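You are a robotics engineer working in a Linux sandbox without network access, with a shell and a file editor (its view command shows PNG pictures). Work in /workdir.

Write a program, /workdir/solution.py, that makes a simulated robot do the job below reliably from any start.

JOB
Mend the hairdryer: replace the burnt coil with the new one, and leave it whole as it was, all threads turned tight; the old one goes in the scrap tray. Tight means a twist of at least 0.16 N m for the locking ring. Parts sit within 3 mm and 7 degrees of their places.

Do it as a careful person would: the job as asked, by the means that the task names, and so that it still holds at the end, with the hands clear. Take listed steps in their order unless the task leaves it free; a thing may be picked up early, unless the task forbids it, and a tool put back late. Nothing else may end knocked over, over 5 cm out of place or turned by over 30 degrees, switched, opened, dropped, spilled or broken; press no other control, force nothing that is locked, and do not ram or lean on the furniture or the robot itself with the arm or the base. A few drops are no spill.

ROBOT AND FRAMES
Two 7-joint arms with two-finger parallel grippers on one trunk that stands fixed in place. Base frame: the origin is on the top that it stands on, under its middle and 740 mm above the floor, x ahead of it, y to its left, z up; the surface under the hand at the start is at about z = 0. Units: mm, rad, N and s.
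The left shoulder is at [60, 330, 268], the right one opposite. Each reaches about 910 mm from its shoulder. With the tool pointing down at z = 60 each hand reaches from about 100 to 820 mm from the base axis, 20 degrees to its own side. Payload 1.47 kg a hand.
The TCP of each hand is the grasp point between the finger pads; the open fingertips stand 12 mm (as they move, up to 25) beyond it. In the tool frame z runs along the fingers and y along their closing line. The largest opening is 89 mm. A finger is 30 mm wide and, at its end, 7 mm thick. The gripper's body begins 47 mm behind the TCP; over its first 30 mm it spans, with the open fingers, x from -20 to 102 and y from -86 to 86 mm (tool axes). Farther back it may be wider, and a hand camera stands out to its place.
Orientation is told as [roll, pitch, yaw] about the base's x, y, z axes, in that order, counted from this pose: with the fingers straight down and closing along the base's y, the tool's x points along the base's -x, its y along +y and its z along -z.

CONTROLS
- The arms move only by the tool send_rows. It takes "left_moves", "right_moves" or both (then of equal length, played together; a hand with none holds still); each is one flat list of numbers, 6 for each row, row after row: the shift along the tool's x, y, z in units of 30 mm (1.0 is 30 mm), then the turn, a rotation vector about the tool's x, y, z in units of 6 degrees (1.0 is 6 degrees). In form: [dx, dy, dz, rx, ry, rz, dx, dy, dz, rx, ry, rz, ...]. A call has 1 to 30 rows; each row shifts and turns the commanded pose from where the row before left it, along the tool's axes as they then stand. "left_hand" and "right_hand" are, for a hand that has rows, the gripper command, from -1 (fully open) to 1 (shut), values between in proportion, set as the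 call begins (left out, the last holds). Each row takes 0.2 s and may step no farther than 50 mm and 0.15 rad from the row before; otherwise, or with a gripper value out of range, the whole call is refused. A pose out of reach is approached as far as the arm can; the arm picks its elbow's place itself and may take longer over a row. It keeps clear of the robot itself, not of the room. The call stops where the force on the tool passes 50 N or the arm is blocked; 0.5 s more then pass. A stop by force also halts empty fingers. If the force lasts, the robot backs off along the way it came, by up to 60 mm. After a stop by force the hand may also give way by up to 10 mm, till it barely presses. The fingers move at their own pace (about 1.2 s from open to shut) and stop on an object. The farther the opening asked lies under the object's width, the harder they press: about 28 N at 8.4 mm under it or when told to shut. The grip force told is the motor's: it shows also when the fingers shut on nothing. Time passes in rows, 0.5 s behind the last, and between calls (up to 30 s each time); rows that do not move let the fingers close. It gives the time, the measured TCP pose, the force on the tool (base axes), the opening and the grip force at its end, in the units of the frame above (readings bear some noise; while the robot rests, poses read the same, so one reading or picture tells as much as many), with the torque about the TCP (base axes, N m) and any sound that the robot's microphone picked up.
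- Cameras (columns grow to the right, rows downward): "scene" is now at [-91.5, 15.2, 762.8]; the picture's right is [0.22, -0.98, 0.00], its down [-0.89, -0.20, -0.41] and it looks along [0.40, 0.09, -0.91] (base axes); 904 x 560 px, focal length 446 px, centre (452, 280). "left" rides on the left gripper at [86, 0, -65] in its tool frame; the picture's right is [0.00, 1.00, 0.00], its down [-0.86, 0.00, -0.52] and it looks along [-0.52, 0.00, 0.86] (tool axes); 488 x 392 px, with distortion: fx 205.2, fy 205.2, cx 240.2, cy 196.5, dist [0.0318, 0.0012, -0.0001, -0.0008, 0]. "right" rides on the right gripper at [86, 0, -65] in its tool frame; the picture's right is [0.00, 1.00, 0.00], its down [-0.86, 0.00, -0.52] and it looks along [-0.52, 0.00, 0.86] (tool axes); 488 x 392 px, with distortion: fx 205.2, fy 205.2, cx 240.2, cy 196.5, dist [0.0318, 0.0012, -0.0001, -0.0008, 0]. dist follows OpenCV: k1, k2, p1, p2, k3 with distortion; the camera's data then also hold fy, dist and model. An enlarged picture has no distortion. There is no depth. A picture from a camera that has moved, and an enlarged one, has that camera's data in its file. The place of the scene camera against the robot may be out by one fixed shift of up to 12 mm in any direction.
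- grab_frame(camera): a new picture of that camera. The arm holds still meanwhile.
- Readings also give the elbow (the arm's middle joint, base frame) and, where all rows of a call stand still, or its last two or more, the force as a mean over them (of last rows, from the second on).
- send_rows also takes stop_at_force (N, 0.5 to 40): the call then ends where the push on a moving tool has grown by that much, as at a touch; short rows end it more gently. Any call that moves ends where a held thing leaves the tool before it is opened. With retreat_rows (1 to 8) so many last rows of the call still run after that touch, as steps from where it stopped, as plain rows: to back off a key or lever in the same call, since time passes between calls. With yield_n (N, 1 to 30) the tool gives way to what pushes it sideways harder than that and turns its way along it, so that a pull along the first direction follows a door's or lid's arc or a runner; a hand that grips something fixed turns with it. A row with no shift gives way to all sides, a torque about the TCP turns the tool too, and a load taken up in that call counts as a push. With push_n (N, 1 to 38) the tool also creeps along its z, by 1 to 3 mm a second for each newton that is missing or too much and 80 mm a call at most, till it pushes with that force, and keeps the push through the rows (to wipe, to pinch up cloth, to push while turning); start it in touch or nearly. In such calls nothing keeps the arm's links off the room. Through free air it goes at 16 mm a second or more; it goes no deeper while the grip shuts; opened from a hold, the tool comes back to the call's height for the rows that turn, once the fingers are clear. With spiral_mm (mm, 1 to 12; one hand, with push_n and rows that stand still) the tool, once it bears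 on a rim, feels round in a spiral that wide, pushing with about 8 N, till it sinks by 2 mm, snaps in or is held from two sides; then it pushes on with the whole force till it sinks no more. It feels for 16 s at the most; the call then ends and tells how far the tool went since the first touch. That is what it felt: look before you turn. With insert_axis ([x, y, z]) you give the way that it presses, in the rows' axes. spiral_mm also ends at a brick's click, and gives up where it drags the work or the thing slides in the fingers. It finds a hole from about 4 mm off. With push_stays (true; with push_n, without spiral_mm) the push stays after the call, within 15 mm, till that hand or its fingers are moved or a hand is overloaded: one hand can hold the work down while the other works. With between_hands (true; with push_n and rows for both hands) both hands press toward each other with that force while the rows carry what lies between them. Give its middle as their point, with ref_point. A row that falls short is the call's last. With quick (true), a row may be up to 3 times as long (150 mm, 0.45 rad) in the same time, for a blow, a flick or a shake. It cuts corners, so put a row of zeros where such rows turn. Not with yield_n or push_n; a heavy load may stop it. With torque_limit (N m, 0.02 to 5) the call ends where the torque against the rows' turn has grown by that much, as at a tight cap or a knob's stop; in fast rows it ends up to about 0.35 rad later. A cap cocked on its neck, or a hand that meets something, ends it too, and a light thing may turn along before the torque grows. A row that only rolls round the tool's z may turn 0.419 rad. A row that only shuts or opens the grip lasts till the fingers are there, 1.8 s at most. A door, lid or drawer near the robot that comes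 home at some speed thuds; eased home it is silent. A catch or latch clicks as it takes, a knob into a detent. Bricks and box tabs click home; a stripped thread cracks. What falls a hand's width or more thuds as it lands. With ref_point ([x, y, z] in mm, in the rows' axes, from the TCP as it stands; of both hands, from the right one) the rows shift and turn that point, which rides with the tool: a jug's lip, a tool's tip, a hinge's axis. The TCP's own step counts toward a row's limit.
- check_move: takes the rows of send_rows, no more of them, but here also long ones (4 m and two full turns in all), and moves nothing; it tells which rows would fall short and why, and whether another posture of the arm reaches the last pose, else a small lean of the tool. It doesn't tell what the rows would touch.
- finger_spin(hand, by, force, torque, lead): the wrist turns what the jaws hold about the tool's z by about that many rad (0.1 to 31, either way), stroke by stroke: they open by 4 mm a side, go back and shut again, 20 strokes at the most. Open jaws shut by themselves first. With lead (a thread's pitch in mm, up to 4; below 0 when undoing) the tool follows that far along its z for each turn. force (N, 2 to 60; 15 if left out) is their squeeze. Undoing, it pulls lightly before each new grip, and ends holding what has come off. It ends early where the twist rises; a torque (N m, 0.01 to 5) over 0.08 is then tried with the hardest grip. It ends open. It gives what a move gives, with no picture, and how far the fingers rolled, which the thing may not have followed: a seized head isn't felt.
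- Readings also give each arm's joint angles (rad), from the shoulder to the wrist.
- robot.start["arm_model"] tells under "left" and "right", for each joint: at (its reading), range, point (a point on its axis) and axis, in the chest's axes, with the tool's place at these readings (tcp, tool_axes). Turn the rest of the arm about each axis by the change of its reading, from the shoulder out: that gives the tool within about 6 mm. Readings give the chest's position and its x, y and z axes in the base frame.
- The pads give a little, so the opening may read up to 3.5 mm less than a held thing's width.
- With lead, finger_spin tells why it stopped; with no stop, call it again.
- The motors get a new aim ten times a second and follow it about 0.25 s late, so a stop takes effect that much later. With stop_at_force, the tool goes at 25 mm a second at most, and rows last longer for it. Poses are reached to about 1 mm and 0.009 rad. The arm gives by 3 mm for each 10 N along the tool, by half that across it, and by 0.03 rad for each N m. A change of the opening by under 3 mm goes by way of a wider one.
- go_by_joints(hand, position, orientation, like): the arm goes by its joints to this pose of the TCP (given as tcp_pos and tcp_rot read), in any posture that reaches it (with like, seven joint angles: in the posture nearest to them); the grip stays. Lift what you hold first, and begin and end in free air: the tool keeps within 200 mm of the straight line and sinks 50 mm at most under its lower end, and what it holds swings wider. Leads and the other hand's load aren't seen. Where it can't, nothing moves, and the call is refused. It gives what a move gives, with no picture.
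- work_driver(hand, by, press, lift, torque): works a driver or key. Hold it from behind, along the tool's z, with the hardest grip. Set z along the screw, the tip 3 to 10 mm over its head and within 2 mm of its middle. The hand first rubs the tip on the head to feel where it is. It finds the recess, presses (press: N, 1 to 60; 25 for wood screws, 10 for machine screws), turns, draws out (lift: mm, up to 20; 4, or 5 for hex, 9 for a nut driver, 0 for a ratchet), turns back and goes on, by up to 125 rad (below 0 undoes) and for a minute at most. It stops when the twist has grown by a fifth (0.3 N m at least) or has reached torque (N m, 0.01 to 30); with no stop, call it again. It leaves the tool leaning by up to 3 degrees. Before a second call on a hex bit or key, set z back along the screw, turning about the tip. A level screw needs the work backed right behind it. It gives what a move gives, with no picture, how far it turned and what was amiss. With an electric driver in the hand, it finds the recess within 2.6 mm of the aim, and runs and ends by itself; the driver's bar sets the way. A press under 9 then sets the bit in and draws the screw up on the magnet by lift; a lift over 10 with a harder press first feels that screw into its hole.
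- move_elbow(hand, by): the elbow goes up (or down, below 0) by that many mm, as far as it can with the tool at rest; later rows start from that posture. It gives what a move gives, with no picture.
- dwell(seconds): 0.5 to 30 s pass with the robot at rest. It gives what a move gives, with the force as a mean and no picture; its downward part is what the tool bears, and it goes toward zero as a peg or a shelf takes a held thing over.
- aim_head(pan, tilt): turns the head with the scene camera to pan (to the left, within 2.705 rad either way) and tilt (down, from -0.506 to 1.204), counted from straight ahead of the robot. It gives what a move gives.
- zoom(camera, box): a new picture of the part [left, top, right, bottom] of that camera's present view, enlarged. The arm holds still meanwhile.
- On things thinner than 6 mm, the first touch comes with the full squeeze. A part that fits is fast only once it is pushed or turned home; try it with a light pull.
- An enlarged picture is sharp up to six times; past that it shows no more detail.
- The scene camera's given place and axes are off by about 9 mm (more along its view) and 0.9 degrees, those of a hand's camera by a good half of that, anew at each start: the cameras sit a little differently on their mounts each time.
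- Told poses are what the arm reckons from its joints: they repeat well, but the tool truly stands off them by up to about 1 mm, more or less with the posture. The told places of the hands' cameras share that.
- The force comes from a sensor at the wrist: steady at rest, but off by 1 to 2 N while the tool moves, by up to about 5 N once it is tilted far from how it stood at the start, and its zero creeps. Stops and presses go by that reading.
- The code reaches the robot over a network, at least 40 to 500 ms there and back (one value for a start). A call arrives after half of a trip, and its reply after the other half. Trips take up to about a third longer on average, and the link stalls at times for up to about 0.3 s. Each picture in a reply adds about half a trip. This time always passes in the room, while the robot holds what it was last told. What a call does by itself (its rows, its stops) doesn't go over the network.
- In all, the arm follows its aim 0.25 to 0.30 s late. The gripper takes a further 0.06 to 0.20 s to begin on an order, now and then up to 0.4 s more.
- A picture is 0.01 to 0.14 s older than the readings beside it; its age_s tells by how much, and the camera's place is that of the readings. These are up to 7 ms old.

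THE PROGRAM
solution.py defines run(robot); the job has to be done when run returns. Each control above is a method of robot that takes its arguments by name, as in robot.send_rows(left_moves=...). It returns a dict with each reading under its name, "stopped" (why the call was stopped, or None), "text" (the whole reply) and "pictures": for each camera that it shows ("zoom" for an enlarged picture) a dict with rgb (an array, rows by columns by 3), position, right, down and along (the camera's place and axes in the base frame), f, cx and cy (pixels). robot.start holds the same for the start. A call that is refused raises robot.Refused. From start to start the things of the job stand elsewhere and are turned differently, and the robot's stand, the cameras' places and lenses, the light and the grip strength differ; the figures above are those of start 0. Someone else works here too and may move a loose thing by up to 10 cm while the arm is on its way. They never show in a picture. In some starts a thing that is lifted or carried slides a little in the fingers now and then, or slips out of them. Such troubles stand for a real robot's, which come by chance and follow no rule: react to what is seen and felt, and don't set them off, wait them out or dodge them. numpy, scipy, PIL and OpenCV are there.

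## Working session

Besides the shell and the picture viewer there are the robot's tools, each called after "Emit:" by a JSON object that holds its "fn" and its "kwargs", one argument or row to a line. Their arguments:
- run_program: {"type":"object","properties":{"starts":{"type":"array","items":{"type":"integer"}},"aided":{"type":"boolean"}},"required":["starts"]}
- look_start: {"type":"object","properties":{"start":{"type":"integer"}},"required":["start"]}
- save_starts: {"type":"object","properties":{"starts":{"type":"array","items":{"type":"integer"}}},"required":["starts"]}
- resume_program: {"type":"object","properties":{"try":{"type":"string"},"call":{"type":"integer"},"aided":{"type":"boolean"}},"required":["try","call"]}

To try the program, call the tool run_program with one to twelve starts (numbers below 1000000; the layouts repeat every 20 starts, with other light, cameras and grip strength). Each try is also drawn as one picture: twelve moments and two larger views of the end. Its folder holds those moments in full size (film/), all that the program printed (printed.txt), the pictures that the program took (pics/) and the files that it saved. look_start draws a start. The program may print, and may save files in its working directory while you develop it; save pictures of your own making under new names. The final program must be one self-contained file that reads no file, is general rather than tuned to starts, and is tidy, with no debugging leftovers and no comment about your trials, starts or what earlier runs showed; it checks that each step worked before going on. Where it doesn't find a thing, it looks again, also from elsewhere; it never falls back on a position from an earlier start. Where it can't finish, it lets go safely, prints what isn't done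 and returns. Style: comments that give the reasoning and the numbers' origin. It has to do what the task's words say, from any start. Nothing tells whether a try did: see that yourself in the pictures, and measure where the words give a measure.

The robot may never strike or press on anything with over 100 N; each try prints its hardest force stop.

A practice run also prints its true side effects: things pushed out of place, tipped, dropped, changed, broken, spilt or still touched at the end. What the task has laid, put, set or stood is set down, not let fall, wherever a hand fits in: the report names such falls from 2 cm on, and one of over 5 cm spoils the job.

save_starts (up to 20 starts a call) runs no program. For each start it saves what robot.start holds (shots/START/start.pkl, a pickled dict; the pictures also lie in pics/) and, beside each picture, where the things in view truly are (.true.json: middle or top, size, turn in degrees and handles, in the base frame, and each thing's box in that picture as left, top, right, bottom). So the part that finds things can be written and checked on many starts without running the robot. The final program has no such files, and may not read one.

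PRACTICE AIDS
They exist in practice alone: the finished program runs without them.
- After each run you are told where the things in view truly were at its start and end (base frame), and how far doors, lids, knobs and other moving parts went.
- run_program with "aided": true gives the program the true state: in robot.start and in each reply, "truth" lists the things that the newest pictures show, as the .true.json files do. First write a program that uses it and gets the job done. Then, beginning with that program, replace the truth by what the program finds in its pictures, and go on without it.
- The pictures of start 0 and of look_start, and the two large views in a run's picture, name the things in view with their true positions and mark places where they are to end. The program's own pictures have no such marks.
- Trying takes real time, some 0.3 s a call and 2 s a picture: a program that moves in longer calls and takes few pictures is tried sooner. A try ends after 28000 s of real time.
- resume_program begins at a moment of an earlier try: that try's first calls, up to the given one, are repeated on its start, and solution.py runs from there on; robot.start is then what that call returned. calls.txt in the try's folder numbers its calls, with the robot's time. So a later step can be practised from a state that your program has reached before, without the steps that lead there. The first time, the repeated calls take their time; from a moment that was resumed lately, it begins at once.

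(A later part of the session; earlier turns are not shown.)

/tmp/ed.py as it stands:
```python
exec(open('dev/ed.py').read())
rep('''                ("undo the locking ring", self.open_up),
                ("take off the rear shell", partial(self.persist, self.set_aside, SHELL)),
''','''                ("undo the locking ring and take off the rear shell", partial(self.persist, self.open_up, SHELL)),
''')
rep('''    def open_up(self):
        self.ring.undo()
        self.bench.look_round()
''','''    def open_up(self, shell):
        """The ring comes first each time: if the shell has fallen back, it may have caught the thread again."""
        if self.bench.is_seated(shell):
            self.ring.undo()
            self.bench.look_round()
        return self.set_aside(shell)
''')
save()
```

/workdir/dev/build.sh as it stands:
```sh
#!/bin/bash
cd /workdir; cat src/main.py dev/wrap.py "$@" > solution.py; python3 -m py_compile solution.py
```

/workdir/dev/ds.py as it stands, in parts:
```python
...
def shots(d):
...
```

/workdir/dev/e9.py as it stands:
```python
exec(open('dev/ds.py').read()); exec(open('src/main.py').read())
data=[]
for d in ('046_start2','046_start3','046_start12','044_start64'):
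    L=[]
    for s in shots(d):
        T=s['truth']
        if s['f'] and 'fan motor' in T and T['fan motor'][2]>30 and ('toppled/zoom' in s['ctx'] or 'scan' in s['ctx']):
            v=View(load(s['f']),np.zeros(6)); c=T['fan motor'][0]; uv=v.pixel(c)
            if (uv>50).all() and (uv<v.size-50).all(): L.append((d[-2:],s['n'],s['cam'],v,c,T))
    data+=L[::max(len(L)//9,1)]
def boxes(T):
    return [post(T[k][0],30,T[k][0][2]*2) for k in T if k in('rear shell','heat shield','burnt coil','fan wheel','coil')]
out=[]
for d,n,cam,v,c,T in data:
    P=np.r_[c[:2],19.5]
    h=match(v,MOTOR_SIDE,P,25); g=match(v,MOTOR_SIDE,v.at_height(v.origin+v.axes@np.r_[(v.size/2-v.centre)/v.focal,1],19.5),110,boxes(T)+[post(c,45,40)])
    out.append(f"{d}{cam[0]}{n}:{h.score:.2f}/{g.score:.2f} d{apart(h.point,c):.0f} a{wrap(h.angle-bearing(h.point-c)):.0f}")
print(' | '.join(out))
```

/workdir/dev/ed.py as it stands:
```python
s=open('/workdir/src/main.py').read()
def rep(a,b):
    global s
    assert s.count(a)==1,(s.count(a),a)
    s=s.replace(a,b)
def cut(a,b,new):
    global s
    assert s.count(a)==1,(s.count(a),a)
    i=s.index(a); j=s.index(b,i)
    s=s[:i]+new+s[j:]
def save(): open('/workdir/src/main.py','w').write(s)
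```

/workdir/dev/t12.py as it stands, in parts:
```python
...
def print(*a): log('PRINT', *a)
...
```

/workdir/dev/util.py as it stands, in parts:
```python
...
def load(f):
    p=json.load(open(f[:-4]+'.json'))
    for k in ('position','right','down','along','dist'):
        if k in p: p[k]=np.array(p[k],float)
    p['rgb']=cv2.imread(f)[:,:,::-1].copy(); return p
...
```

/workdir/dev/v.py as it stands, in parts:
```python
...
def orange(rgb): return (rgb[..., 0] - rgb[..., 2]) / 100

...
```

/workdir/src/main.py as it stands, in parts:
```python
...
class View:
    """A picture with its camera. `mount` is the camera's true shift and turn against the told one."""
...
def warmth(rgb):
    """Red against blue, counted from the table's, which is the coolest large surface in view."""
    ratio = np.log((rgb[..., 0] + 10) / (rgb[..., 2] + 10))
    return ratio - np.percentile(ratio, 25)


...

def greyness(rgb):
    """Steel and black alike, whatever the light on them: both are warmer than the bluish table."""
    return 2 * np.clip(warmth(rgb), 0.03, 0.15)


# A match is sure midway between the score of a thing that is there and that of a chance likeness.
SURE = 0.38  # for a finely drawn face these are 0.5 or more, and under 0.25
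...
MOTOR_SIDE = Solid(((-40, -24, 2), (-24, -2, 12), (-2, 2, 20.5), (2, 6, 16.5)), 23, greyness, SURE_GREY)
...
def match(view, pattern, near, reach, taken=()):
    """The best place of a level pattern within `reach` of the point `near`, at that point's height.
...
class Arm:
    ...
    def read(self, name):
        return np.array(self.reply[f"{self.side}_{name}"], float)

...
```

Emit:
{"fn": "run_program", "kwargs": {
  "starts": [2,3,9,12],
  "aided": true
}}

```text
start 2: the program ran to its end; ended at 388 s after 316 calls; force stops 0; side effects: none; picture: runs/047_start2/film.png
truly, at the start (base frame, mm): coil middle [221.0, 133.0, 27.0], turned -88.0 degrees; rear shell middle [421.0, 244.0, 114.0], turned -135.0 degrees; locking ring middle [421.0, 244.0, 74.0], turned -135.0 degrees; scrap top [305.0, 16.0, 4.0], turned 150.0 degrees; leaflet middle [511.0, -63.0, 133.0], turned -132.0 degrees; scrap tray middle [305.0, 16.0, 15.0], turned 150.0 degrees; jam pot middle [456.0, 548.0, 18.0], turned -149.0 degrees
truly, at the end (base frame, mm): coil middle [221.0, 133.0, 27.0], turned -88.0 degrees; heat shield middle [517.0, 306.0, 20.0], turned 84.0 degrees; fan motor middle [655.0, 152.0, 13.0], turned -177.0 degrees; fan wheel middle [353.0, 343.0, 8.0], turned -60.0 degrees; rear shell middle [472.0, 352.0, 39.0], turned -135.0 degrees; locking ring middle [471.0, 352.0, 9.0], turned -134.0 degrees; burnt coil middle [421.0, 244.0, 72.0], turned -135.0 degrees; scrap top [305.0, 16.0, 4.0], turned 150.0 degrees; scrap tray middle [305.0, 16.0, 15.0], turned 150.0 degrees; leaflet middle [511.0, -63.0, 133.0], turned -132.0 degrees; jam pot middle [456.0, 548.0, 18.0], turned -149.0 degrees

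start 3: the program ran to its end; ended at 499 s after 548 calls; force stops 0; side effects: none; picture: runs/047_start3/film.png
truly, at the start (base frame, mm): coil middle [278.0, 34.0, 27.0], turned 180.0 degrees; rear shell middle [385.0, 209.0, 114.0], turned -135.0 degrees; locking ring middle [385.0, 209.0, 74.0], turned -135.0 degrees; scrap top [166.0, -110.0, 4.0], turned -135.0 degrees; jam pot middle [421.0, 513.0, 18.0], turned -149.0 degrees; leaflet middle [588.0, -21.0, 133.0], turned -148.0 degrees; scrap tray middle [166.0, -110.0, 15.0], turned -135.0 degrees
truly, at the end (base frame, mm): coil middle [278.0, 34.0, 27.0], turned 180.0 degrees; heat shield middle [395.0, 278.0, 33.0], turned 170.0 degrees; fan motor middle [377.0, 341.0, 13.0], turned 73.0 degrees; fan wheel middle [501.0, 177.0, 8.0], turned -135.0 degrees; rear shell middle [437.0, 317.0, 39.0], turned -135.0 degrees; locking ring middle [437.0, 317.0, 9.0], turned -135.0 degrees; burnt coil middle [386.0, 208.0, 72.0], turned -133.0 degrees; scrap top [166.0, -110.0, 4.0], turned -135.0 degrees; leaflet middle [588.0, -21.0, 133.0], turned -148.0 degrees

start 9: the program ran to its end; ended at 443 s after 342 calls; force stops 0; side effects: none; picture: runs/047_start9/film.png
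truly, at the start (base frame, mm): coil middle [375.0, -10.0, 27.0], turned 11.0 degrees; rear shell middle [350.0, 173.0, 114.0], turned -135.0 degrees; locking ring middle [350.0, 173.0, 74.0], turned -135.0 degrees; scrap top [131.0, -145.0, 4.0], turned -135.0 degrees; leaflet middle [510.0, -178.0, 133.0], turned -135.0 degrees; scrap tray middle [131.0, -145.0, 15.0], turned -135.0 degrees; jam pot middle [385.0, 477.0, 18.0], turned -149.0 degrees
truly, at the end (base frame, mm): coil middle [375.0, -10.0, 27.0], turned 11.0 degrees; heat shield middle [351.0, 172.0, 77.0], turned -134.0 degrees; fan motor middle [352.0, 172.0, 123.0], turned -139.0 degrees; fan wheel middle [353.0, 172.0, 138.0], turned -133.0 degrees; rear shell middle [416.0, 273.0, 39.0], turned -134.0 degrees; locking ring middle [416.0, 273.0, 9.0], turned -130.0 degrees; scrap top [131.0, -145.0, 4.0], turned -135.0 degrees; jam pot middle [385.0, 477.0, 18.0], turned -149.0 degrees; leaflet middle [510.0, -178.0, 133.0], turned -135.0 degrees; scrap tray middle [131.0, -145.0, 15.0], turned -135.0 degrees

start 12: the program ran to its end; ended at 725 s after 579 calls; force stops 0; side effects: none; picture: runs/047_start12/film.png
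truly, at the start (base frame, mm): coil middle [85.0, 58.0, 27.0], turned 129.0 degrees; rear shell middle [315.0, 209.0, 114.0], turned -135.0 degrees; locking ring middle [315.0, 209.0, 74.0], turned -135.0 degrees; scrap top [95.0, -110.0, 4.0], turned -135.0 degrees; leaflet middle [523.0, -37.0, 133.0], turned -148.0 degrees; jam pot middle [350.0, 513.0, 18.0], turned -149.0 degrees
truly, at the end (base frame, mm): coil middle [85.0, 58.0, 27.0], turned 129.0 degrees; heat shield middle [314.0, 208.0, 77.0], turned 166.0 degrees; fan motor middle [314.0, 209.0, 123.0], turned -123.0 degrees; fan wheel middle [315.0, 208.0, 138.0], turned -133.0 degrees; rear shell middle [362.0, 320.0, 39.0], turned -136.0 degrees; locking ring middle [362.0, 319.0, 9.0], turned -136.0 degrees; scrap top [95.0, -110.0, 4.0], turned -135.0 degrees; leaflet middle [523.0, -37.0, 133.0], turned -148.0 degrees; jam pot middle [350.0, 513.0, 18.0], turned -149.0 degrees; scrap tray middle [95.0, -110.0, 15.0], turned -135.0 degrees
```

```bash
cd /workdir; grep "^TEST\|^PRINT" runs/047_*/log.txt | cut -c1-260
```

```text
runs/047_start12/log.txt:TEST 0 out None
runs/047_start12/log.txt:TEST 0 in 158.8571021221973
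runs/047_start12/log.txt:TEST drop shield with the motor at [340. 145. 160.] wide 4
runs/047_start12/log.txt:TEST   gap 29.6
runs/047_start12/log.txt:PRINT Once more: the shield with the motor slipped from the fingers.
runs/047_start12/log.txt:TEST   fell shield[339, 145, 28]t0  motor[339, 146, 74]t0  wheel[431, 178, 8]t0
runs/047_start12/log.txt:TEST   found [('shield with the motor', [340.0, 145.0, 0.0], False), ('fan', [431.0, 178.0, 0.0], False)] shield[339, 145, 28]t0  motor[339, 145, 74]t0  wheel[431, 178, 8]t0
runs/047_start12/log.txt:TEST   -> 114 s shield[315, 209, 77]t0  motor[315, 209, 123]t0  wheel[315, 209, 138]t0
runs/047_start12/log.txt:TEST 1 out 181.17116606974454
runs/047_start12/log.txt:TEST drop shield with the motor at [343. 138. 145.] wide 4
runs/047_start12/log.txt:TEST   gap 29.6
runs/047_start12/log.txt:PRINT Once more: the shield with the motor slipped from the fingers.
runs/047_start12/log.txt:TEST   fell shield[394, 141, 20]t90  motor[384, 46, 13]t112  wheel[431, 179, 8]t0
runs/047_start12/log.txt:TEST   found [('heat shield', [394.0, 141.0, 0.0], True), ('motor', [402.0, 33.0, 0.0], True), ('fan', [432.0, 178.0, 0.0], False)] shield[394, 141, 20]t90  motor[386, 34, 13]t112  wheel[431, 179, 8]t0
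runs/047_start12/log.txt:TEST 1 in None
runs/047_start12/log.txt:PRINT Once more: the heat shield slipped from the fingers.
runs/047_start12/log.txt:TEST   fell shield[403, 222, 21]t90  motor[386, 34, 13]t112  wheel[431, 179, 8]t0
runs/047_start12/log.txt:TEST   found [('heat shield', [402.0, 222.0, 0.0], True), ('motor', [402.0, 34.0, 0.0], True), ('fan', [432.0, 178.0, 0.0], False)] shield[403, 222, 21]t90  motor[386, 34, 13]t112  wheel[431, 179, 8]t0
runs/047_start12/log.txt:PRINT Once more: the motor met something on its way down.
runs/047_start12/log.txt:TEST   fell shield[314, 208, 77]t180  motor[350, 74, 23]t0  wheel[431, 179, 8]t0
runs/047_start12/log.txt:TEST   found [('heat shield', [315.0, 208.0, 49.0], False), ('motor', [350.0, 73.0, 0.0], False), ('fan', [432.0, 178.0, 0.0], False)] shield[314, 208, 77]t180  motor[350, 74, 23]t0  wheel[431, 179, 8]t0
runs/047_start12/log.txt:TEST   -> 376 s shield[314, 208, 77]t180  motor[314, 209, 123]t0  wheel[315, 208, 138]t0
runs/047_start2/log.txt:TEST 0 out None
runs/047_start2/log.txt:TEST 0 in 211.44182444332134
runs/047_start2/log.txt:TEST drop shield with the motor at [487. 245. 165.] wide 4
runs/047_start2/log.txt:TEST   gap 30.0
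runs/047_start2/log.txt:PRINT Once more: the shield with the motor slipped from the fingers.
runs/047_start2/log.txt:TEST   fell shield[517, 306, 20]t90  motor[655, 152, 13]t112  wheel[353, 343, 8]t0
runs/047_start2/log.txt:TEST   -> 162 s shield[517, 306, 20]t90  motor[655, 152, 13]t112  wheel[353, 343, 8]t0
runs/047_start2/log.txt:TEST FAILED the fan is not to be seen anywhere
runs/047_start3/log.txt:TEST 0 out None
runs/047_start3/log.txt:TEST 0 in 176.855121790096
runs/047_start3/log.txt:TEST drop shield with the motor at [371. 237. 195.] wide 4
runs/047_start3/log.txt:TEST   gap 30.4
runs/047_start3/log.txt:PRINT Once more: the shield with the motor slipped from the fingers.
runs/047_start3/log.txt:TEST   fell shield[395, 278, 33]t157  motor[377, 341, 13]t112  wheel[501, 177, 8]t0
runs/047_start3/log.txt:TEST   -> 281 s shield[395, 278, 33]t157  motor[377, 341, 13]t112  wheel[501, 177, 8]t0
runs/047_start3/log.txt:TEST FAILED the heat shield is not to be seen anywhere
runs/047_start9/log.txt:TEST 0 out 59.34507585113185
runs/047_start9/log.txt:TEST drop shield with the motor at [351. 173. 164.] wide 4
runs/047_start9/log.txt:TEST   gap 30.4
runs/047_start9/log.txt:PRINT Once more: the shield with the motor slipped from the fingers.
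runs/047_start9/log.txt:TEST   fell shield[351, 173, 77]t0  motor[351, 173, 123]t0  wheel[467, 145, 8]t0
runs/047_start9/log.txt:TEST   found [('shield with the motor', [352.0, 172.0, 49.0], False), ('fan', [467.0, 145.0, 0.0], False)] shield[351, 173, 77]t0  motor[351, 173, 123]t0  wheel[467, 145, 8]t0
runs/047_start9/log.txt:TEST 0 in None
runs/047_start9/log.txt:TEST   -> 108 s shield[350, 173, 77]t0  motor[350, 173, 123]t0  wheel[349, 172, 138]t0
runs/047_start9/log.txt:TEST 1 out 238.81649291247962
runs/047_start9/log.txt:TEST drop shield with the motor at [313. 257.  95.] wide 4
runs/047_start9/log.txt:TEST   gap 30.4
runs/047_start9/log.txt:PRINT Once more: the shield with the motor slipped from the fingers.
runs/047_start9/log.txt:TEST   fell shield[315, 260, 28]t0  motor[316, 261, 74]t0  wheel[467, 145, 8]t0
runs/047_start9/log.txt:TEST   found [('shield with the motor', [316.0, 260.0, 0.0], False), ('fan', [468.0, 145.0, 0.0], False)] shield[315, 260, 28]t0  motor[316, 261, 74]t0  wheel[467, 145, 8]t0
runs/047_start9/log.txt:TEST 1 in None
runs/047_start9/log.txt:TEST   -> 105 s shield[351, 172, 77]t0  motor[352, 172, 123]t0  wheel[353, 172, 138]t0
```

```bash
cd /workdir; grep -n "TEST   fell" runs/047_start2/log.txt; awk '/TEST   fell/{f=1} f' runs/047_start2/log.txt | grep -v "^        truth\|check " | cut -c1-150 | head -150
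```

```text
290:TEST   fell shield[517, 306, 20]t90  motor[655, 152, 13]t112  wheel[353, 343, 8]t0
1101:    log('TEST   fell', _state(robot)); recover(whole)
TEST   fell shield[517, 306, 20]t90  motor[655, 152, 13]t112  wheel[353, 343, 8]t0
[165] hover/go/send_rows n=3  t=275.1 [421.1 244.2 191.1] [ -0.1   0.2 166.6] F [0.4, -0.4, 0.3] T [0.06, 0.06, 0.0] gap 30.0 0.0  
[166] zoom find/look_for/zoom {'camera': 'left', 'box': [174, 163, 298, 263]}
       match HUB 0.02 [413.46 248.46 145.  ] 0
[168] hover/go/send_rows n=1  t=276.5 [421.1 244.1 191. ] [ -0.1   0.2 166.7] F [0.3, -0.3, 0.1] T [0.04, 0.04, 0.0] gap 30.0 0.0  
[169] zoom find/look_for/zoom {'camera': 'left', 'box': [180, 156, 293, 246]}
       match DISC 0.23 [425.47 242.49 130.  ] 0
[171] hover/go/send_rows n=1  t=277.8 [419.9 243.8 190.8] [ -0.1   0.2 166.7] F [0.0, -0.5, -0.1] T [0.08, 0.01, 0.0] gap 30.0 0.1  
[172] zoom find/look_for/zoom {'camera': 'left', 'box': [187, 143, 286, 223]}
       match MOUTH 0.48 [427.34 241.88 104.  ] 0
[174] hover/go/send_rows n=3  t=279.5 [420.3 244.4 236.2] [  0.2   0.  166.6] F [0.5, 0.0, 0.1] T [0.0, 0.08, 0.0] gap 30.0 0.0  
[175] zoom find/look_for/zoom {'camera': 'left', 'box': [72, 27, 403, 292]}
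       match HUB 0.26 [358.2  194.05  96.  ] 0
[177] hover/go/send_rows n=1  t=280.8 [420.3 244.6 235.8] [  0.2  -0.1 166.6] F [0.7, -0.4, 0.2] T [0.06, 0.1, 0.0] gap 30.0 0.0  
[178] zoom find/look_for/zoom {'camera': 'left', 'box': [81, 29, 394, 280]}
       match DISC 0.66 [354.11 162.87  81.  ] 0
[180] hover/go/send_rows n=1  t=282.2 [420.3 244.6 235.8] [  0.2  -0.1 166.6] F [0.2, -0.2, 0.0] T [0.03, 0.03, 0.0] gap 30.0 0.1  
[181] zoom find/look_for/zoom {'camera': 'left', 'box': [95, 32, 381, 261]}
       match MOUTH 0.50 [374.2  323.62  55.  ] 0
[183] hover/go/send_rows n=3  t=284.0 [421.2 244.  280.2] [  0.2   0.  166.6] F [0.2, -0.3, -0.1] T [0.05, 0.04, 0.01] gap 30.0 0.1  
[184] zoom find/look_for_toppled/zoom {'camera': 'left', 'box': [118, 35, 358, 228]}
       match SHIELD_SIDE 0.88 [515.96 305.8   19.5 ] -6
[186] hover/go/send_rows n=8  t=287.4 [516.  305.4 195.4] [ -0.2   0.  177. ] F [0.5, -0.4, 0.4] T [0.04, 0.06, 0.01] gap 30.0 0.0  
[187] recover/find/look_for_toppled n=0 {'seconds': 2} t=290.0 [515.7 305.5 195. ] [ -0.2   0.  177. ] F [0.3, -0.4, 0.3] T [0.06, 0.05, 0.0] gap 30.0
[188] zoom find/look_for_toppled/zoom {'camera': 'left', 'box': [83, 24, 393, 274]}
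       match SHIELD_SIDE 0.88 [515.79 306.23  19.5 ] -6
[189] zoom look_for_toppled/look_for/zoom {'camera': 'left', 'box': [137, 80, 338, 240]}
       match MOUTH 0.33 [513.12 337.59  55.  ] 0
[191] hover/go/send_rows n=5  t=293.1 [420.6 243.8 184.8] [ -0.1  -0.2 166.5] F [0.2, -0.2, 0.3] T [0.02, 0.02, 0.0] gap 30.0 0.0  
[192] zoom find/look_for/zoom {'camera': 'left', 'box': [72, 27, 403, 293]}
       match HUB 0.33 [319.97 186.08  45.  ] 0
[194] hover/go/send_rows n=1  t=294.5 [420.6 243.9 184.7] [ -0.1  -0.2 166.5] F [0.1, -0.4, 0.2] T [0.07, 0.01, 0.0] gap 30.0 0.1  
[195] zoom find/look_for/zoom {'camera': 'left', 'box': [82, 29, 395, 280]}
       match DISC 0.72 [314.5  146.49  30.  ] 0
[197] hover/go/send_rows n=4  t=296.5 [420.1 244.3 279.7] [  0.2   0.3 166.5] F [0.3, -0.1, 0.2] T [0.01, 0.04, 0.0] gap 30.0 0.1  
[198] zoom find/look_for_toppled/zoom {'camera': 'left', 'box': [118, 35, 358, 228]}
       match MOTOR_SIDE 0.84 [359.58 337.21  19.5 ] -12
[200] hover/go/send_rows n=9  t=300.3 [359.6 337.6 170.1] [  -0.1    0.  -178.6] F [0.4, -0.2, 0.0] T [0.03, 0.06, 0.0] gap 30.0 0.1  
[201] recover/find/look_for_toppled n=0 {'seconds': 2} t=303.0 [359.6 337.5 170.4] [  -0.1    0.1 -178.6] F [0.1, -0.3, 0.0] T [0.05, 0.02, 0.0] gap 3
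[202] zoom find/look_for_toppled/zoom {'camera': 'left', 'box': [68, 20, 409, 293]}
       match MOTOR_SIDE 0.83 [359.81 339.82  19.5 ] 333
[204] hover/go/send_rows n=2  t=305.4 [360.4 340.1 170.3] [  -0.1    0.1 -178.1] F [0.1, -0.4, 0.3] T [0.05, 0.01, 0.0] gap 30.0 0.0  
[205] recover/find/look_for_toppled n=0 {'seconds': 2} t=308.1 [360.4 340.  170.3] [  -0.1    0.1 -178.1] F [0.2, -0.3, 0.1] T [0.04, 0.03, 0.0] gap 3
[206] zoom find/look_for_toppled/zoom {'camera': 'left', 'box': [69, 21, 408, 293]}
       match MOTOR_SIDE 0.83 [359.8  339.64  19.5 ] 330
[207] zoom look_for_toppled/look_for/zoom {'camera': 'left', 'box': [138, 80, 339, 241]}
       match DISC 0.33 [366.34 340.47  30.  ] 0
[209] hover/go/send_rows n=5  t=311.4 [420.4 243.8 155.8] [  0.   -0.1 166.6] F [-0.3, -0.4, 0.4] T [0.05, -0.04, 0.01] gap 30.0 0.0  
[210] zoom find/look_for/zoom {'camera': 'left', 'box': [72, 27, 403, 292]}
       match HUB 0.40 [352.15 342.25  15.  ] 0
[212] hover/go/send_rows n=7  t=314.0 [620.3 261.  154.3] [ -0.1   0.  172.8] F [0.2, -0.1, 0.1] T [0.0, 0.04, 0.01] gap 30.0 0.0  
[213] zoom find/look_for/zoom {'camera': 'left', 'box': [72, 27, 404, 293]}
       match HUB 0.21 [649.77 152.81  15.  ] 0
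[215] hover/go/send_rows n=9  t=317.1 [352.8 343.4 154.7] [   0.2    0.2 -177.5] F [0.2, -0.3, 0.2] T [0.05, 0.02, 0.0] gap 30.0 0.1  
[216] zoom find/look_for/zoom {'camera': 'left', 'box': [72, 28, 403, 293]}
       match HUB 0.67 [352.23 342.54  15.  ] 0
[218] travel/go/send_rows n=12  t=320.7 [369.7 399.9 350. ] [  -0.2    0.  -134.9] F [0.1, -0.4, 0.4] T [0.05, 0.01, 0.0] gap 30.0 0.1  
[219] find/places/head_looks n=0 {'pan': 0.22, 'tilt': 1.15} t=321.8 [369.6 399.7 350. ] [  -0.2    0.  -135. ] F [0.2, -0.2, 0.5] T [0.03, 0.03, 0.0]
[220] grab_frame places/head_looks/picture {'camera': 'scene'}
[221] zoom places/scan_for/zoom {'camera': 'scene', 'box': [301, 267, 560, 428]}
       match HUB 0.19 [38.63 46.48 15.  ] 0
[222] zoom places/scan_for/zoom {'camera': 'scene', 'box': [338, 180, 570, 324]}
       match HUB 0.34 [403.91 172.1   15.  ] 0
[223] zoom places/scan_for/zoom {'camera': 'scene', 'box': [368, 110, 579, 240]}
       match HUB 0.18 [502.09  68.32  15.  ] 0
[224] zoom places/scan_for/zoom {'camera': 'scene', 'box': [200, 246, 452, 403]}
       match HUB 0.20 [119.53 295.61  15.  ] 0
[225] zoom places/scan_for/zoom {'camera': 'scene', 'box': [246, 164, 473, 304]}
       match HUB 0.55 [357.76 339.86  15.  ] 0
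[226] zoom places/scan_for/zoom {'camera': 'scene', 'box': [284, 96, 490, 224]}
       match HUB 0.23 [431.74 293.46  15.  ] 0
[227] zoom places/scan_for/zoom {'camera': 'scene', 'box': [408, 289, 674, 454]}
       match HUB 0.19 [ 38.47 -35.92  15.  ] 0
[228] zoom places/scan_for/zoom {'camera': 'scene', 'box': [434, 198, 672, 345]}
       match HUB 0.21 [ 341.49 -107.03   15.  ] 0
[229] zoom places/scan_for/zoom {'camera': 'scene', 'box': [456, 124, 671, 258]}
       match HUB 0.23 [534.06 -76.24  15.  ] 0
[230] zoom places/scan_for/zoom {'camera': 'scene', 'box': [103, 226, 350, 379]}
       match HUB 0.10 [-10.11 556.11  15.  ] 0
[231] zoom places/scan_for/zoom {'camera': 'scene', 'box': [158, 147, 380, 285]}
       match HUB 0.11 [217.79 561.05  15.  ] 0
[232] zoom places/scan_for/zoom {'camera': 'scene', 'box': [203, 83, 405, 208]}
       match HUB 0.16 [457.65 559.49  15.  ] 0
[234] hover/go/send_rows n=14  t=329.6 [357.9 339.3 155.6] [   0.     0.1 -178. ] F [0.4, -0.2, 0.2] T [0.01, 0.07, 0.0] gap 30.0 0.1  
[235] zoom find/look_for/zoom {'camera': 'left', 'box': [72, 28, 402, 292]}
       match HUB 0.68 [352.24 342.59  15.  ] 0
[237] hover/go/send_rows n=7  t=332.2 [403.5 171.3 155.6] [  0.3   0.  155.6] F [0.2, -0.2, 0.2] T [0.03, 0.03, 0.0] gap 30.0 0.1  
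[238] zoom find/look_for/zoom {'camera': 'left', 'box': [71, 27, 401, 292]}
       match HUB 0.32 [341.22 124.14  15.  ] 0
[240] hover/go/send_rows n=4  t=334.1 [420.7 244.4 154.6] [ -0.1  -0.2 166.3] F [-0.1, -0.2, 0.3] T [0.03, -0.01, 0.0] gap 30.0 0.2  
[241] zoom find/look_for/zoom {'camera': 'left', 'box': [72, 26, 404, 293]}
       match HUB 0.38 [352.31 342.18  15.  ] 0
[243] travel/go/send_rows n=11  t=337.5 [419.3 119.4 390.3] [ -0.2   0.1 150.2] F [0.5, -0.4, 0.3] T [0.05, 0.09, -0.01] gap 30.0 0.0  
[244] find/places/head_looks n=0 {'pan': 0.65, 'tilt': 1.15} t=339.0 [419.4 119.9 390.2] [ -0.1   0.1 150.3] F [0.0, -0.4, 0.1] T [0.06, 0.01, -0.01] 
[245] grab_frame places/head_looks/picture {'camera': 'scene'}
[246] zoom places/scan_for/zoom {'camera': 'scene', 'box': [360, 268, 619, 429]}
       match HUB 0.20 [-20.39  43.54  15.  ] 0
[247] zoom places/scan_for/zoom {'camera': 'scene', 'box': [429, 196, 666, 343]}
       match HUB 0.35 [403.01 178.7   15.  ] 0
[248] zoom places/scan_for/zoom {'camera': 'scene', 'box': [487, 135, 705, 270]}
       match HUB 0.19 [424.48  -5.17  15.  ] 0
[249] zoom places/scan_for/zoom {'camera': 'scene', 'box': [284, 212, 526, 362]}
       match HUB 0.19 [105.18 290.06  15.  ] 0
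[250] zoom places/scan_for/zoom {'camera': 'scene', 'box': [355, 149, 577, 287]}
       match HUB 0.61 [356.13 348.72  15.  ] 0
[251] zoom places/scan_for/zoom {'camera': 'scene', 'box': [415, 95, 621, 223]}
       match HUB 0.29 [430.82 301.5   15.  ] 0
[252] zoom places/scan_for/zoom {'camera': 'scene', 'box': [447, 333, 727, 506]}
       match HUB 0.21 [ 16.26 -32.55  15.  ] 0
[253] zoom places/scan_for/zoom {'camera': 'scene', 'box': [513, 250, 767, 407]}
       match HUB 0.21 [419.13 -10.83  15.  ] 0
[254] zoom places/scan_for/zoom {'camera': 'scene', 'box': [568, 181, 800, 325]}
       match HUB 0.23 [533.9  -71.98  15.  ] 0
[255] zoom places/scan_for/zoom {'camera': 'scene', 'box': [217, 163, 444, 304]}
       match HUB 0.08 [139.95 471.71  15.  ] 0
[256] zoom places/scan_for/zoom {'camera': 'scene', 'box': [289, 107, 499, 237]}
       match HUB 0.16 [293.48 650.58  15.  ] 0
[257] zoom places/scan_for/zoom {'camera': 'scene', 'box': [351, 59, 546, 180]}
       match HUB 0.17 [457.51 569.71  15.  ] 0
[259] hover/go/send_rows n=18  t=347.6 [356.9 349.  154.2] [   0.2   -0.2 -176.6] F [0.0, -0.4, 0.2] T [0.05, 0.0, 0.0] gap 30.0 0.0  
[260] zoom find/look_for/zoom {'camera': 'left', 'box': [72, 27, 403, 294]}
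       match HUB 0.65 [352.28 342.58  15.  ] 0
[262] hover/go/send_rows n=7  t=350.3 [403.1 178.1 154.7] [ -0.2   0.2 156. ] F [0.1, -0.3, 0.1] T [0.05, 0.02, -0.01] gap 30.0 0.1  
[263] zoom find/look_for/zoom {'camera': 'left', 'box': [72, 28, 403, 293]}
       match HUB 0.29 [341.57 123.66  15.  ] 0
[265] hover/go/send_rows n=5  t=352.4 [430.7 301.8 154.7] [  0.4   0.  175.6] F [0.4, -0.6, 0.0] T [0.09, 0.05, -0.01] gap 30.0 0.1  
[266] zoom find/look_for/zoom {'camera': 'left', 'box': [71, 27, 403, 293]}
       match HUB 0.36 [426.49 293.08  15.  ] 0
[268] hover/go/send_rows n=3  t=354.2 [420.3 243.8 154.5] [ -0.2   0.2 166.8] F [0.6, -0.1, 0.3] T [0.0, 0.09, 0.0] gap 30.0 0.0  
[269] zoom find/look_for/zoom {'camera': 'left', 'box': [72, 27, 403, 293]}
       match HUB 0.39 [352.21 342.02  15.  ] 0
[271] travel/go/send_rows n=14  t=358.1 [369.8 400.4 349.9] [   0.     0.1 -134.8] F [0.0, -0.4, 0.4] T [0.05, 0.0, 0.0] gap 30.0 0.1  
[272] find/places/head_looks n=0 {'pan': -0.25, 'tilt': 1.15} t=359.9 [369.9 400.3 349.8] [   0.     0.1 -134.9] F [-0.2, -0.4, 0.0] T [0.07, -0.03, 0
[273] grab_frame places/head_looks/picture {'camera': 'scene'}
[274] zoom places/scan_for/zoom {'camera': 'scene', 'box': [237, 292, 504, 457]}
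       match HUB 0.19 [36.68 38.83 15.  ] 0
[275] zoom places/scan_for/zoom {'camera': 'scene', 'box': [234, 201, 473, 349]}
       match HUB 0.33 [401.45 164.35  15.  ] 0
[276] zoom places/scan_for/zoom {'camera': 'scene', 'box': [232, 127, 448, 261]}
       match HUB 0.18 [499.31  59.09  15.  ] 0
[277] zoom places/scan_for/zoom {'camera': 'scene', 'box': [117, 319, 392, 489]}
       match HUB 0.19 [121.76 291.91  15.  ] 0
[278] zoom places/scan_for/zoom {'camera': 'scene', 'box': [127, 222, 372, 374]}
       match HUB 0.50 [355.47 329.31  15.  ] 0
[279] zoom places/scan_for/zoom {'camera': 'scene', 'box': [135, 145, 357, 282]}
       match HUB 0.19 [429.42 282.82  15.  ] 0
[280] zoom places/scan_for/zoom {'camera': 'scene', 'box': [350, 267, 609, 427]}
       match HUB 0.20 [ 37.52 -43.86  15.  ] 0
[281] zoom places/scan_for/zoom {'camera': 'scene', 'box': [336, 181, 568, 325]}
       match HUB 0.21 [ 348.3  -107.12   15.  ] 0
```

```bash
cd /workdir; cat > /tmp/e.py <<'EOF'
exec(open('/workdir/dev/ed.py').read())
cut('def greyness(rgb):', '# A match is sure', '''def greyness(rgb):
    """Steel and black alike, whatever the light on them: warmer than the bluish table, but not orange."""
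    return 2 * np.clip(0.3 - np.abs(warmth(rgb) - 0.3), 0.03, 0.15)


''')
save()
EOF
python3 /tmp/e.py; cat >> dev/e9.py <<'EOF'
for s in shots('047_start2'):
    if s['n'] in (198,202,206):
        v=View(load(s['f']),np.zeros(6)); print(s['n'], match(v,MOTOR_SIDE,np.array([355,340,19.5]),30))
EOF
python3 dev/e9.py
```

```text
t2l202:0.90/0.40 d10 a15 | t2s227:0.92/0.47 d15 a-31 | t2l263:0.89/0.51 d9 a6 | t2l311:0.90/0.39 d11 a14 | t2s365:0.92/0.50 d15 a-31 | t2s402:0.93/0.45 d12 a6 | t2l423:0.92/0.48 d18 a-22 | t2s449:0.92/0.45 d26 a-49 | t2l479:0.90/0.48 d18 a-21 | t2l497:0.89/0.52 d10 a7 | t3l184:0.86/0.58 d16 a-6 | t3l205:0.86/0.45 d16 a-6 | t3l297:0.84/0.21 d15 a-8 | t3l425:0.86/0.14 d19 a-5 | t3l447:0.74/0.46 d12 a105 | t3l528:0.88/0.40 d17 a-1 | t3l556:0.85/0.46 d15 a5 | t3l587:0.79/0.76 d16 a12 | t3l672:0.84/0.22 d14 a-1 | t3l724:0.84/0.77 d13 a7 | 12l217:0.92/0.58 d22 a6 | 12l240:0.91/0.68 d22 a7 | 12s263:0.89/0.75 d3 a-22 | 12l286:0.88/0.77 d22 a8 | 12s410:0.89/0.75 d3 a-22 | 12l438:0.89/0.77 d22 a9 | 12s465:0.88/0.76 d5 a44 | 12s516:0.88/0.75 d7 a-47 | 12l544:0.89/0.76 d21 a8 | 64l17:0.84/0.66 d23 a12 | 64l21:0.84/0.41 d22 a8 | 64l25:0.84/0.41 d22 a8 | 64l32:0.84/0.60 d23 a13 | 64l36:0.86/0.62 d23 a17 | 64l40:0.86/0.62 d23 a17 | 64l50:0.84/0.49 d23 a8 | 64l92:0.86/0.62 d23 a17 | 64l111:0.90/0.45 d19 a26 | 64l115:0.87/0.37 d23 a14
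198 Hit(score=0.18169008195400238, point=array([348.58, 314.26,  19.5 ]), angle=np.int64(198))
202 Hit(score=0.189958393573761, point=array([361.73, 325.68,  19.5 ]), angle=np.int64(183))
206 Hit(score=0.21985818445682526, point=array([361.87, 317.78,  19.5 ]), angle=np.int64(228))
```

```bash
cd /workdir; bash dev/build.sh; cp src/main.py dev/main_v48.py
```

```text
(no output)
```

Emit:
{"fn": "run_program", "kwargs": {
  "starts": [69,70,71,72,73,74,75,76,77,78,79,80]
}}

```text
start 69: the program ran to its end; ended at 484 s after 294 calls; force stops 0; side effects: none; picture: runs/048_start69/film.png
truly, at the start (base frame, mm): coil middle [375.0, -10.0, 27.0], turned 11.0 degrees; rear shell middle [350.0, 173.0, 114.0], turned -135.0 degrees; locking ring middle [350.0, 173.0, 74.0], turned -135.0 degrees; scrap top [131.0, -145.0, 4.0], turned -135.0 degrees; jam pot middle [385.0, 477.0, 18.0], turned -148.0 degrees; leaflet middle [510.0, -177.0, 133.0], turned -135.0 degrees; scrap tray middle [131.0, -145.0, 15.0], turned -135.0 degrees
truly, at the end (base frame, mm): heat shield middle [350.0, 174.0, 77.0], turned -134.0 degrees; fan motor middle [351.0, 173.0, 123.0], turned -135.0 degrees; fan wheel middle [351.0, 174.0, 138.0], turned -135.0 degrees; rear shell middle [350.0, 174.0, 114.0], turned -136.0 degrees; locking ring middle [350.0, 173.0, 74.0], turned -63.0 degrees; burnt coil middle [132.0, -145.0, 31.0], turned -136.0 degrees; scrap top [131.0, -145.0, 4.0], turned -135.0 degrees; jam pot middle [385.0, 477.0, 18.0], turned -148.0 degrees
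The locking ring took a twist of 0.47 N m.
The hairdryer is mended, and the burnt coil is in the scrap tray.

start 70: the simulator could not run this start; take another

start 71: the program ran to its end; ended at 528 s after 300 calls; force stops 0; side effects: none; picture: runs/048_start71/film.png
truly, at the start (base frame, mm): coil middle [356.0, 107.0, 27.0], turned -141.0 degrees; rear shell middle [350.0, 244.0, 114.0], turned -135.0 degrees; locking ring middle [350.0, 244.0, 74.0], turned -135.0 degrees; scrap top [218.0, 7.0, 4.0], turned 152.0 degrees; jam pot middle [385.0, 548.0, 18.0], turned -148.0 degrees; leaflet middle [599.0, 62.0, 133.0], turned -130.0 degrees; scrap tray middle [218.0, 7.0, 15.0], turned 152.0 degrees
truly, at the end (base frame, mm): heat shield middle [352.0, 244.0, 77.0], turned -134.0 degrees; fan motor middle [351.0, 244.0, 123.0], turned -135.0 degrees; fan wheel middle [351.0, 244.0, 138.0], turned -134.0 degrees; rear shell middle [350.0, 244.0, 114.0], turned -134.0 degrees; locking ring middle [350.0, 244.0, 74.0], turned -46.0 degrees; burnt coil middle [219.0, 6.0, 31.0], turned 165.0 degrees; scrap top [218.0, 7.0, 4.0], turned 152.0 degrees; jam pot middle [385.0, 548.0, 18.0], turned -148.0 degrees
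The locking ring took a twist of 0.58 N m.
The hairdryer is mended, and the burnt coil is in the scrap tray.

start 72: the program ran to its end; ended at 614 s after 333 calls; force stops 0; side effects: none; picture: runs/048_start72/film.png
truly, at the start (base frame, mm): coil middle [85.0, 58.0, 27.0], turned 129.0 degrees; rear shell middle [315.0, 209.0, 114.0], turned -135.0 degrees; locking ring middle [315.0, 209.0, 74.0], turned -135.0 degrees; scrap top [95.0, -110.0, 4.0], turned -135.0 degrees; leaflet middle [523.0, -37.0, 133.0], turned -148.0 degrees; jam pot middle [350.0, 513.0, 18.0], turned -149.0 degrees
truly, at the end (base frame, mm): heat shield middle [316.0, 208.0, 77.0], turned -135.0 degrees; fan motor middle [316.0, 209.0, 123.0], turned -135.0 degrees; fan wheel middle [316.0, 209.0, 138.0], turned -135.0 degrees; rear shell middle [315.0, 208.0, 114.0], turned -135.0 degrees; locking ring middle [315.0, 209.0, 74.0], turned -136.0 degrees; burnt coil middle [97.0, -110.0, 31.0], turned -135.0 degrees; scrap top [95.0, -110.0, 4.0], turned -135.0 degrees; jam pot middle [350.0, 513.0, 18.0], turned -149.0 degrees
The locking ring took a twist of 0.42 N m.
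The hairdryer is mended, and the burnt coil is in the scrap tray.

start 73: the program ran to its end; ended at 548 s after 327 calls; force stops 0; side effects: none; picture: runs/048_start73/film.png
truly, at the start (base frame, mm): coil middle [152.0, 260.0, 27.0], turned -101.0 degrees; rear shell middle [279.0, 173.0, 114.0], turned -135.0 degrees; locking ring middle [279.0, 173.0, 74.0], turned -135.0 degrees; scrap top [60.0, -145.0, 4.0], turned -135.0 degrees; leaflet middle [541.0, 58.0, 133.0], turned -131.0 degrees; jam pot middle [315.0, 477.0, 18.0], turned -149.0 degrees
truly, at the end (base frame, mm): heat shield middle [279.0, 173.0, 77.0], turned -135.0 degrees; fan motor middle [279.0, 173.0, 123.0], turned -135.0 degrees; fan wheel middle [279.0, 173.0, 138.0], turned -135.0 degrees; rear shell middle [279.0, 173.0, 114.0], turned -135.0 degrees; locking ring middle [279.0, 173.0, 74.0], turned -106.0 degrees; burnt coil middle [60.0, -146.0, 31.0], turned -135.0 degrees; scrap top [60.0, -145.0, 4.0], turned -135.0 degrees; jam pot middle [315.0, 477.0, 18.0], turned -149.0 degrees
The locking ring took a twist of 0.61 N m.
The hairdryer is mended, and the burnt coil is in the scrap tray.

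start 74: the program ran to its end; ended at 542 s after 318 calls; force stops 0; side effects: none; picture: runs/048_start74/film.png
truly, at the start (base frame, mm): coil middle [97.0, 65.0, 27.0], turned -53.0 degrees; rear shell middle [279.0, 173.0, 114.0], turned -135.0 degrees; locking ring middle [279.0, 173.0, 74.0], turned -135.0 degrees; scrap top [60.0, -145.0, 4.0], turned -135.0 degrees; leaflet middle [466.0, 20.0, 133.0], turned -141.0 degrees; jam pot middle [315.0, 477.0, 18.0], turned -149.0 degrees
truly, at the end (base frame, mm): heat shield middle [280.0, 173.0, 77.0], turned -136.0 degrees; fan motor middle [280.0, 173.0, 123.0], turned -136.0 degrees; fan wheel middle [280.0, 173.0, 138.0], turned -136.0 degrees; rear shell middle [279.0, 173.0, 114.0], turned -135.0 degrees; locking ring middle [279.0, 173.0, 74.0], turned -96.0 degrees; burnt coil middle [61.0, -146.0, 31.0], turned -135.0 degrees; scrap top [60.0, -145.0, 4.0], turned -135.0 degrees; jam pot middle [315.0, 477.0, 18.0], turned -149.0 degrees
The locking ring took a twist of 0.48 N m.
The hairdryer is mended, and the burnt coil is in the scrap tray.

start 75: the program ran to its end; ended at 507 s after 298 calls; force stops 0; side effects: none; picture: runs/048_start75/film.png
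truly, at the start (base frame, mm): coil middle [212.0, 197.0, 27.0], turned 174.0 degrees; rear shell middle [279.0, 102.0, 114.0], turned -135.0 degrees; locking ring middle [279.0, 102.0, 74.0], turned -135.0 degrees; scrap top [101.0, -111.0, 4.0], turned 135.0 degrees; leaflet middle [512.0, -43.0, 133.0], turned -118.0 degrees; jam pot middle [315.0, 407.0, 18.0], turned -149.0 degrees
truly, at the end (base frame, mm): heat shield middle [280.0, 102.0, 77.0], turned -135.0 degrees; fan motor middle [280.0, 102.0, 123.0], turned -135.0 degrees; fan wheel middle [280.0, 102.0, 138.0], turned -135.0 degrees; rear shell middle [280.0, 103.0, 114.0], turned -134.0 degrees; locking ring middle [279.0, 102.0, 74.0], turned -95.0 degrees; burnt coil middle [102.0, -111.0, 31.0], turned 165.0 degrees; jam pot middle [315.0, 407.0, 18.0], turned -149.0 degrees
The locking ring took a twist of 0.47 N m.
The hairdryer is mended, and the burnt coil is in the scrap tray.

start 76: the program ran to its end; ended at 505 s after 295 calls; force stops 0; side effects: none; picture: runs/048_start76/film.png
truly, at the start (base frame, mm): coil middle [230.0, 141.0, 27.0], turned -175.0 degrees; rear shell middle [421.0, 244.0, 114.0], turned -135.0 degrees; locking ring middle [421.0, 244.0, 74.0], turned -135.0 degrees; scrap top [202.0, -74.0, 4.0], turned -135.0 degrees; leaflet middle [528.0, -5.0, 133.0], turned -136.0 degrees; jam pot middle [456.0, 548.0, 18.0], turned -149.0 degrees; scrap tray middle [202.0, -74.0, 15.0], turned -135.0 degrees
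truly, at the end (base frame, mm): heat shield middle [421.0, 244.0, 77.0], turned -135.0 degrees; fan motor middle [421.0, 244.0, 123.0], turned -135.0 degrees; fan wheel middle [421.0, 244.0, 138.0], turned -135.0 degrees; rear shell middle [421.0, 244.0, 114.0], turned -135.0 degrees; locking ring middle [421.0, 244.0, 74.0], turned -46.0 degrees; burnt coil middle [203.0, -75.0, 31.0], turned -136.0 degrees; scrap top [202.0, -74.0, 4.0], turned -135.0 degrees; jam pot middle [456.0, 548.0, 18.0], turned -149.0 degrees
The locking ring took a twist of 0.63 N m.
The hairdryer is mended, and the burnt coil is in the scrap tray.

start 77: the program ran to its end; ended at 492 s after 304 calls; force stops 0; side effects: none; picture: runs/048_start77/film.png
truly, at the start (base frame, mm): coil middle [26.0, 135.0, 27.0], turned 143.0 degrees; rear shell middle [279.0, 173.0, 114.0], turned -135.0 degrees; locking ring middle [279.0, 173.0, 74.0], turned -135.0 degrees; scrap top [60.0, -145.0, 4.0], turned -135.0 degrees; jam pot middle [315.0, 477.0, 18.0], turned -149.0 degrees; leaflet middle [538.0, 17.0, 133.0], turned -136.0 degrees
truly, at the end (base frame, mm): heat shield middle [279.0, 174.0, 77.0], turned -135.0 degrees; fan motor middle [279.0, 174.0, 123.0], turned -135.0 degrees; fan wheel middle [279.0, 173.0, 138.0], turned -135.0 degrees; rear shell middle [280.0, 173.0, 114.0], turned -136.0 degrees; locking ring middle [279.0, 173.0, 74.0], turned -139.0 degrees; burnt coil middle [60.0, -147.0, 31.0], turned -135.0 degrees; scrap top [60.0, -145.0, 4.0], turned -135.0 degrees; jam pot middle [315.0, 477.0, 18.0], turned -149.0 degrees
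The locking ring took a twist of 0.52 N m.
The hairdryer is mended, and the burnt coil is in the scrap tray.

start 78: the program ran to its end; ended at 592 s after 385 calls; force stops 0; side effects: none; picture: runs/048_start78/film.png
truly, at the start (base frame, mm): coil middle [364.0, 24.0, 27.0], turned -15.0 degrees; rear shell middle [350.0, 173.0, 114.0], turned -135.0 degrees; locking ring middle [350.0, 173.0, 74.0], turned -135.0 degrees; scrap top [131.0, -145.0, 4.0], turned -135.0 degrees; leaflet middle [640.0, 7.0, 133.0], turned -141.0 degrees; jam pot middle [385.0, 477.0, 18.0], turned -148.0 degrees
truly, at the end (base frame, mm): coil middle [364.0, 24.0, 27.0], turned -15.0 degrees; heat shield middle [349.0, 172.0, 77.0], turned -136.0 degrees; fan motor middle [349.0, 172.0, 125.0], turned -133.0 degrees; fan wheel middle [213.0, 257.0, 8.0], turned 154.0 degrees; rear shell middle [419.0, 271.0, 39.0], turned -135.0 degrees; locking ring middle [419.0, 271.0, 9.0], turned -133.0 degrees; scrap top [131.0, -145.0, 4.0], turned -135.0 degrees; leaflet middle [640.0, 7.0, 133.0], turned -141.0 degrees; jam pot middle [385.0, 477.0, 18.0], turned -148.0 degrees
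Once more: the motor stack slipped from the fingers.
Stopped: the arm stopped on its way: stopped in row 10 (left hand): the held thing left the tool; the commanded pose is now the measured one.
Not done: take out fan, motor and heat shield; put the burnt coil in the scrap tray; fit the new coil; put back heat shield, motor and fan; put on the rear shell; tighten the locking ring.

start 79: the program ran to its end; ended at 529 s after 289 calls; force stops 0; side effects: none; picture: runs/048_start79/film.png
truly, at the start (base frame, mm): coil middle [206.0, 16.0, 27.0], turned 99.0 degrees; rear shell middle [350.0, 173.0, 114.0], turned -135.0 degrees; locking ring middle [350.0, 173.0, 74.0], turned -135.0 degrees; scrap top [131.0, -145.0, 4.0], turned -135.0 degrees; leaflet middle [619.0, 38.0, 133.0], turned -152.0 degrees; scrap tray middle [131.0, -145.0, 15.0], turned -135.0 degrees; jam pot middle [385.0, 477.0, 18.0], turned -149.0 degrees
truly, at the end (base frame, mm): heat shield middle [350.0, 173.0, 77.0], turned -134.0 degrees; fan motor middle [350.0, 173.0, 123.0], turned -134.0 degrees; fan wheel middle [350.0, 173.0, 138.0], turned -134.0 degrees; rear shell middle [350.0, 173.0, 114.0], turned -134.0 degrees; locking ring middle [350.0, 173.0, 74.0], turned -129.0 degrees; burnt coil middle [132.0, -147.0, 31.0], turned -135.0 degrees; scrap top [131.0, -145.0, 4.0], turned -135.0 degrees; jam pot middle [385.0, 477.0, 18.0], turned -149.0 degrees
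The locking ring took a twist of 0.96 N m.
The hairdryer is mended, and the burnt coil is in the scrap tray.

start 80: the program ran to its end; ended at 545 s after 322 calls; force stops 0; side effects: none; picture: runs/048_start80/film.png
truly, at the start (base frame, mm): coil middle [162.0, 265.0, 27.0], turned -152.0 degrees; rear shell middle [315.0, 279.0, 114.0], turned -135.0 degrees; locking ring middle [315.0, 279.0, 74.0], turned -135.0 degrees; scrap top [150.0, 32.0, 4.0], turned 53.0 degrees; leaflet middle [438.0, -40.0, 133.0], turned -127.0 degrees; jam pot middle [350.0, 583.0, 18.0], turned -149.0 degrees; scrap tray middle [150.0, 32.0, 15.0], turned 53.0 degrees
truly, at the end (base frame, mm): heat shield middle [316.0, 280.0, 77.0], turned -135.0 degrees; fan motor middle [316.0, 280.0, 123.0], turned -134.0 degrees; fan wheel middle [316.0, 280.0, 138.0], turned -135.0 degrees; rear shell middle [315.0, 280.0, 114.0], turned -136.0 degrees; locking ring middle [315.0, 279.0, 74.0], turned -138.0 degrees; burnt coil middle [150.0, 32.0, 31.0], turned -135.0 degrees; scrap top [150.0, 32.0, 4.0], turned 53.0 degrees; jam pot middle [350.0, 583.0, 18.0], turned -149.0 degrees
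The locking ring took a twist of 0.59 N m.
The hairdryer is mended, and the burnt coil is in the scrap tray.
```

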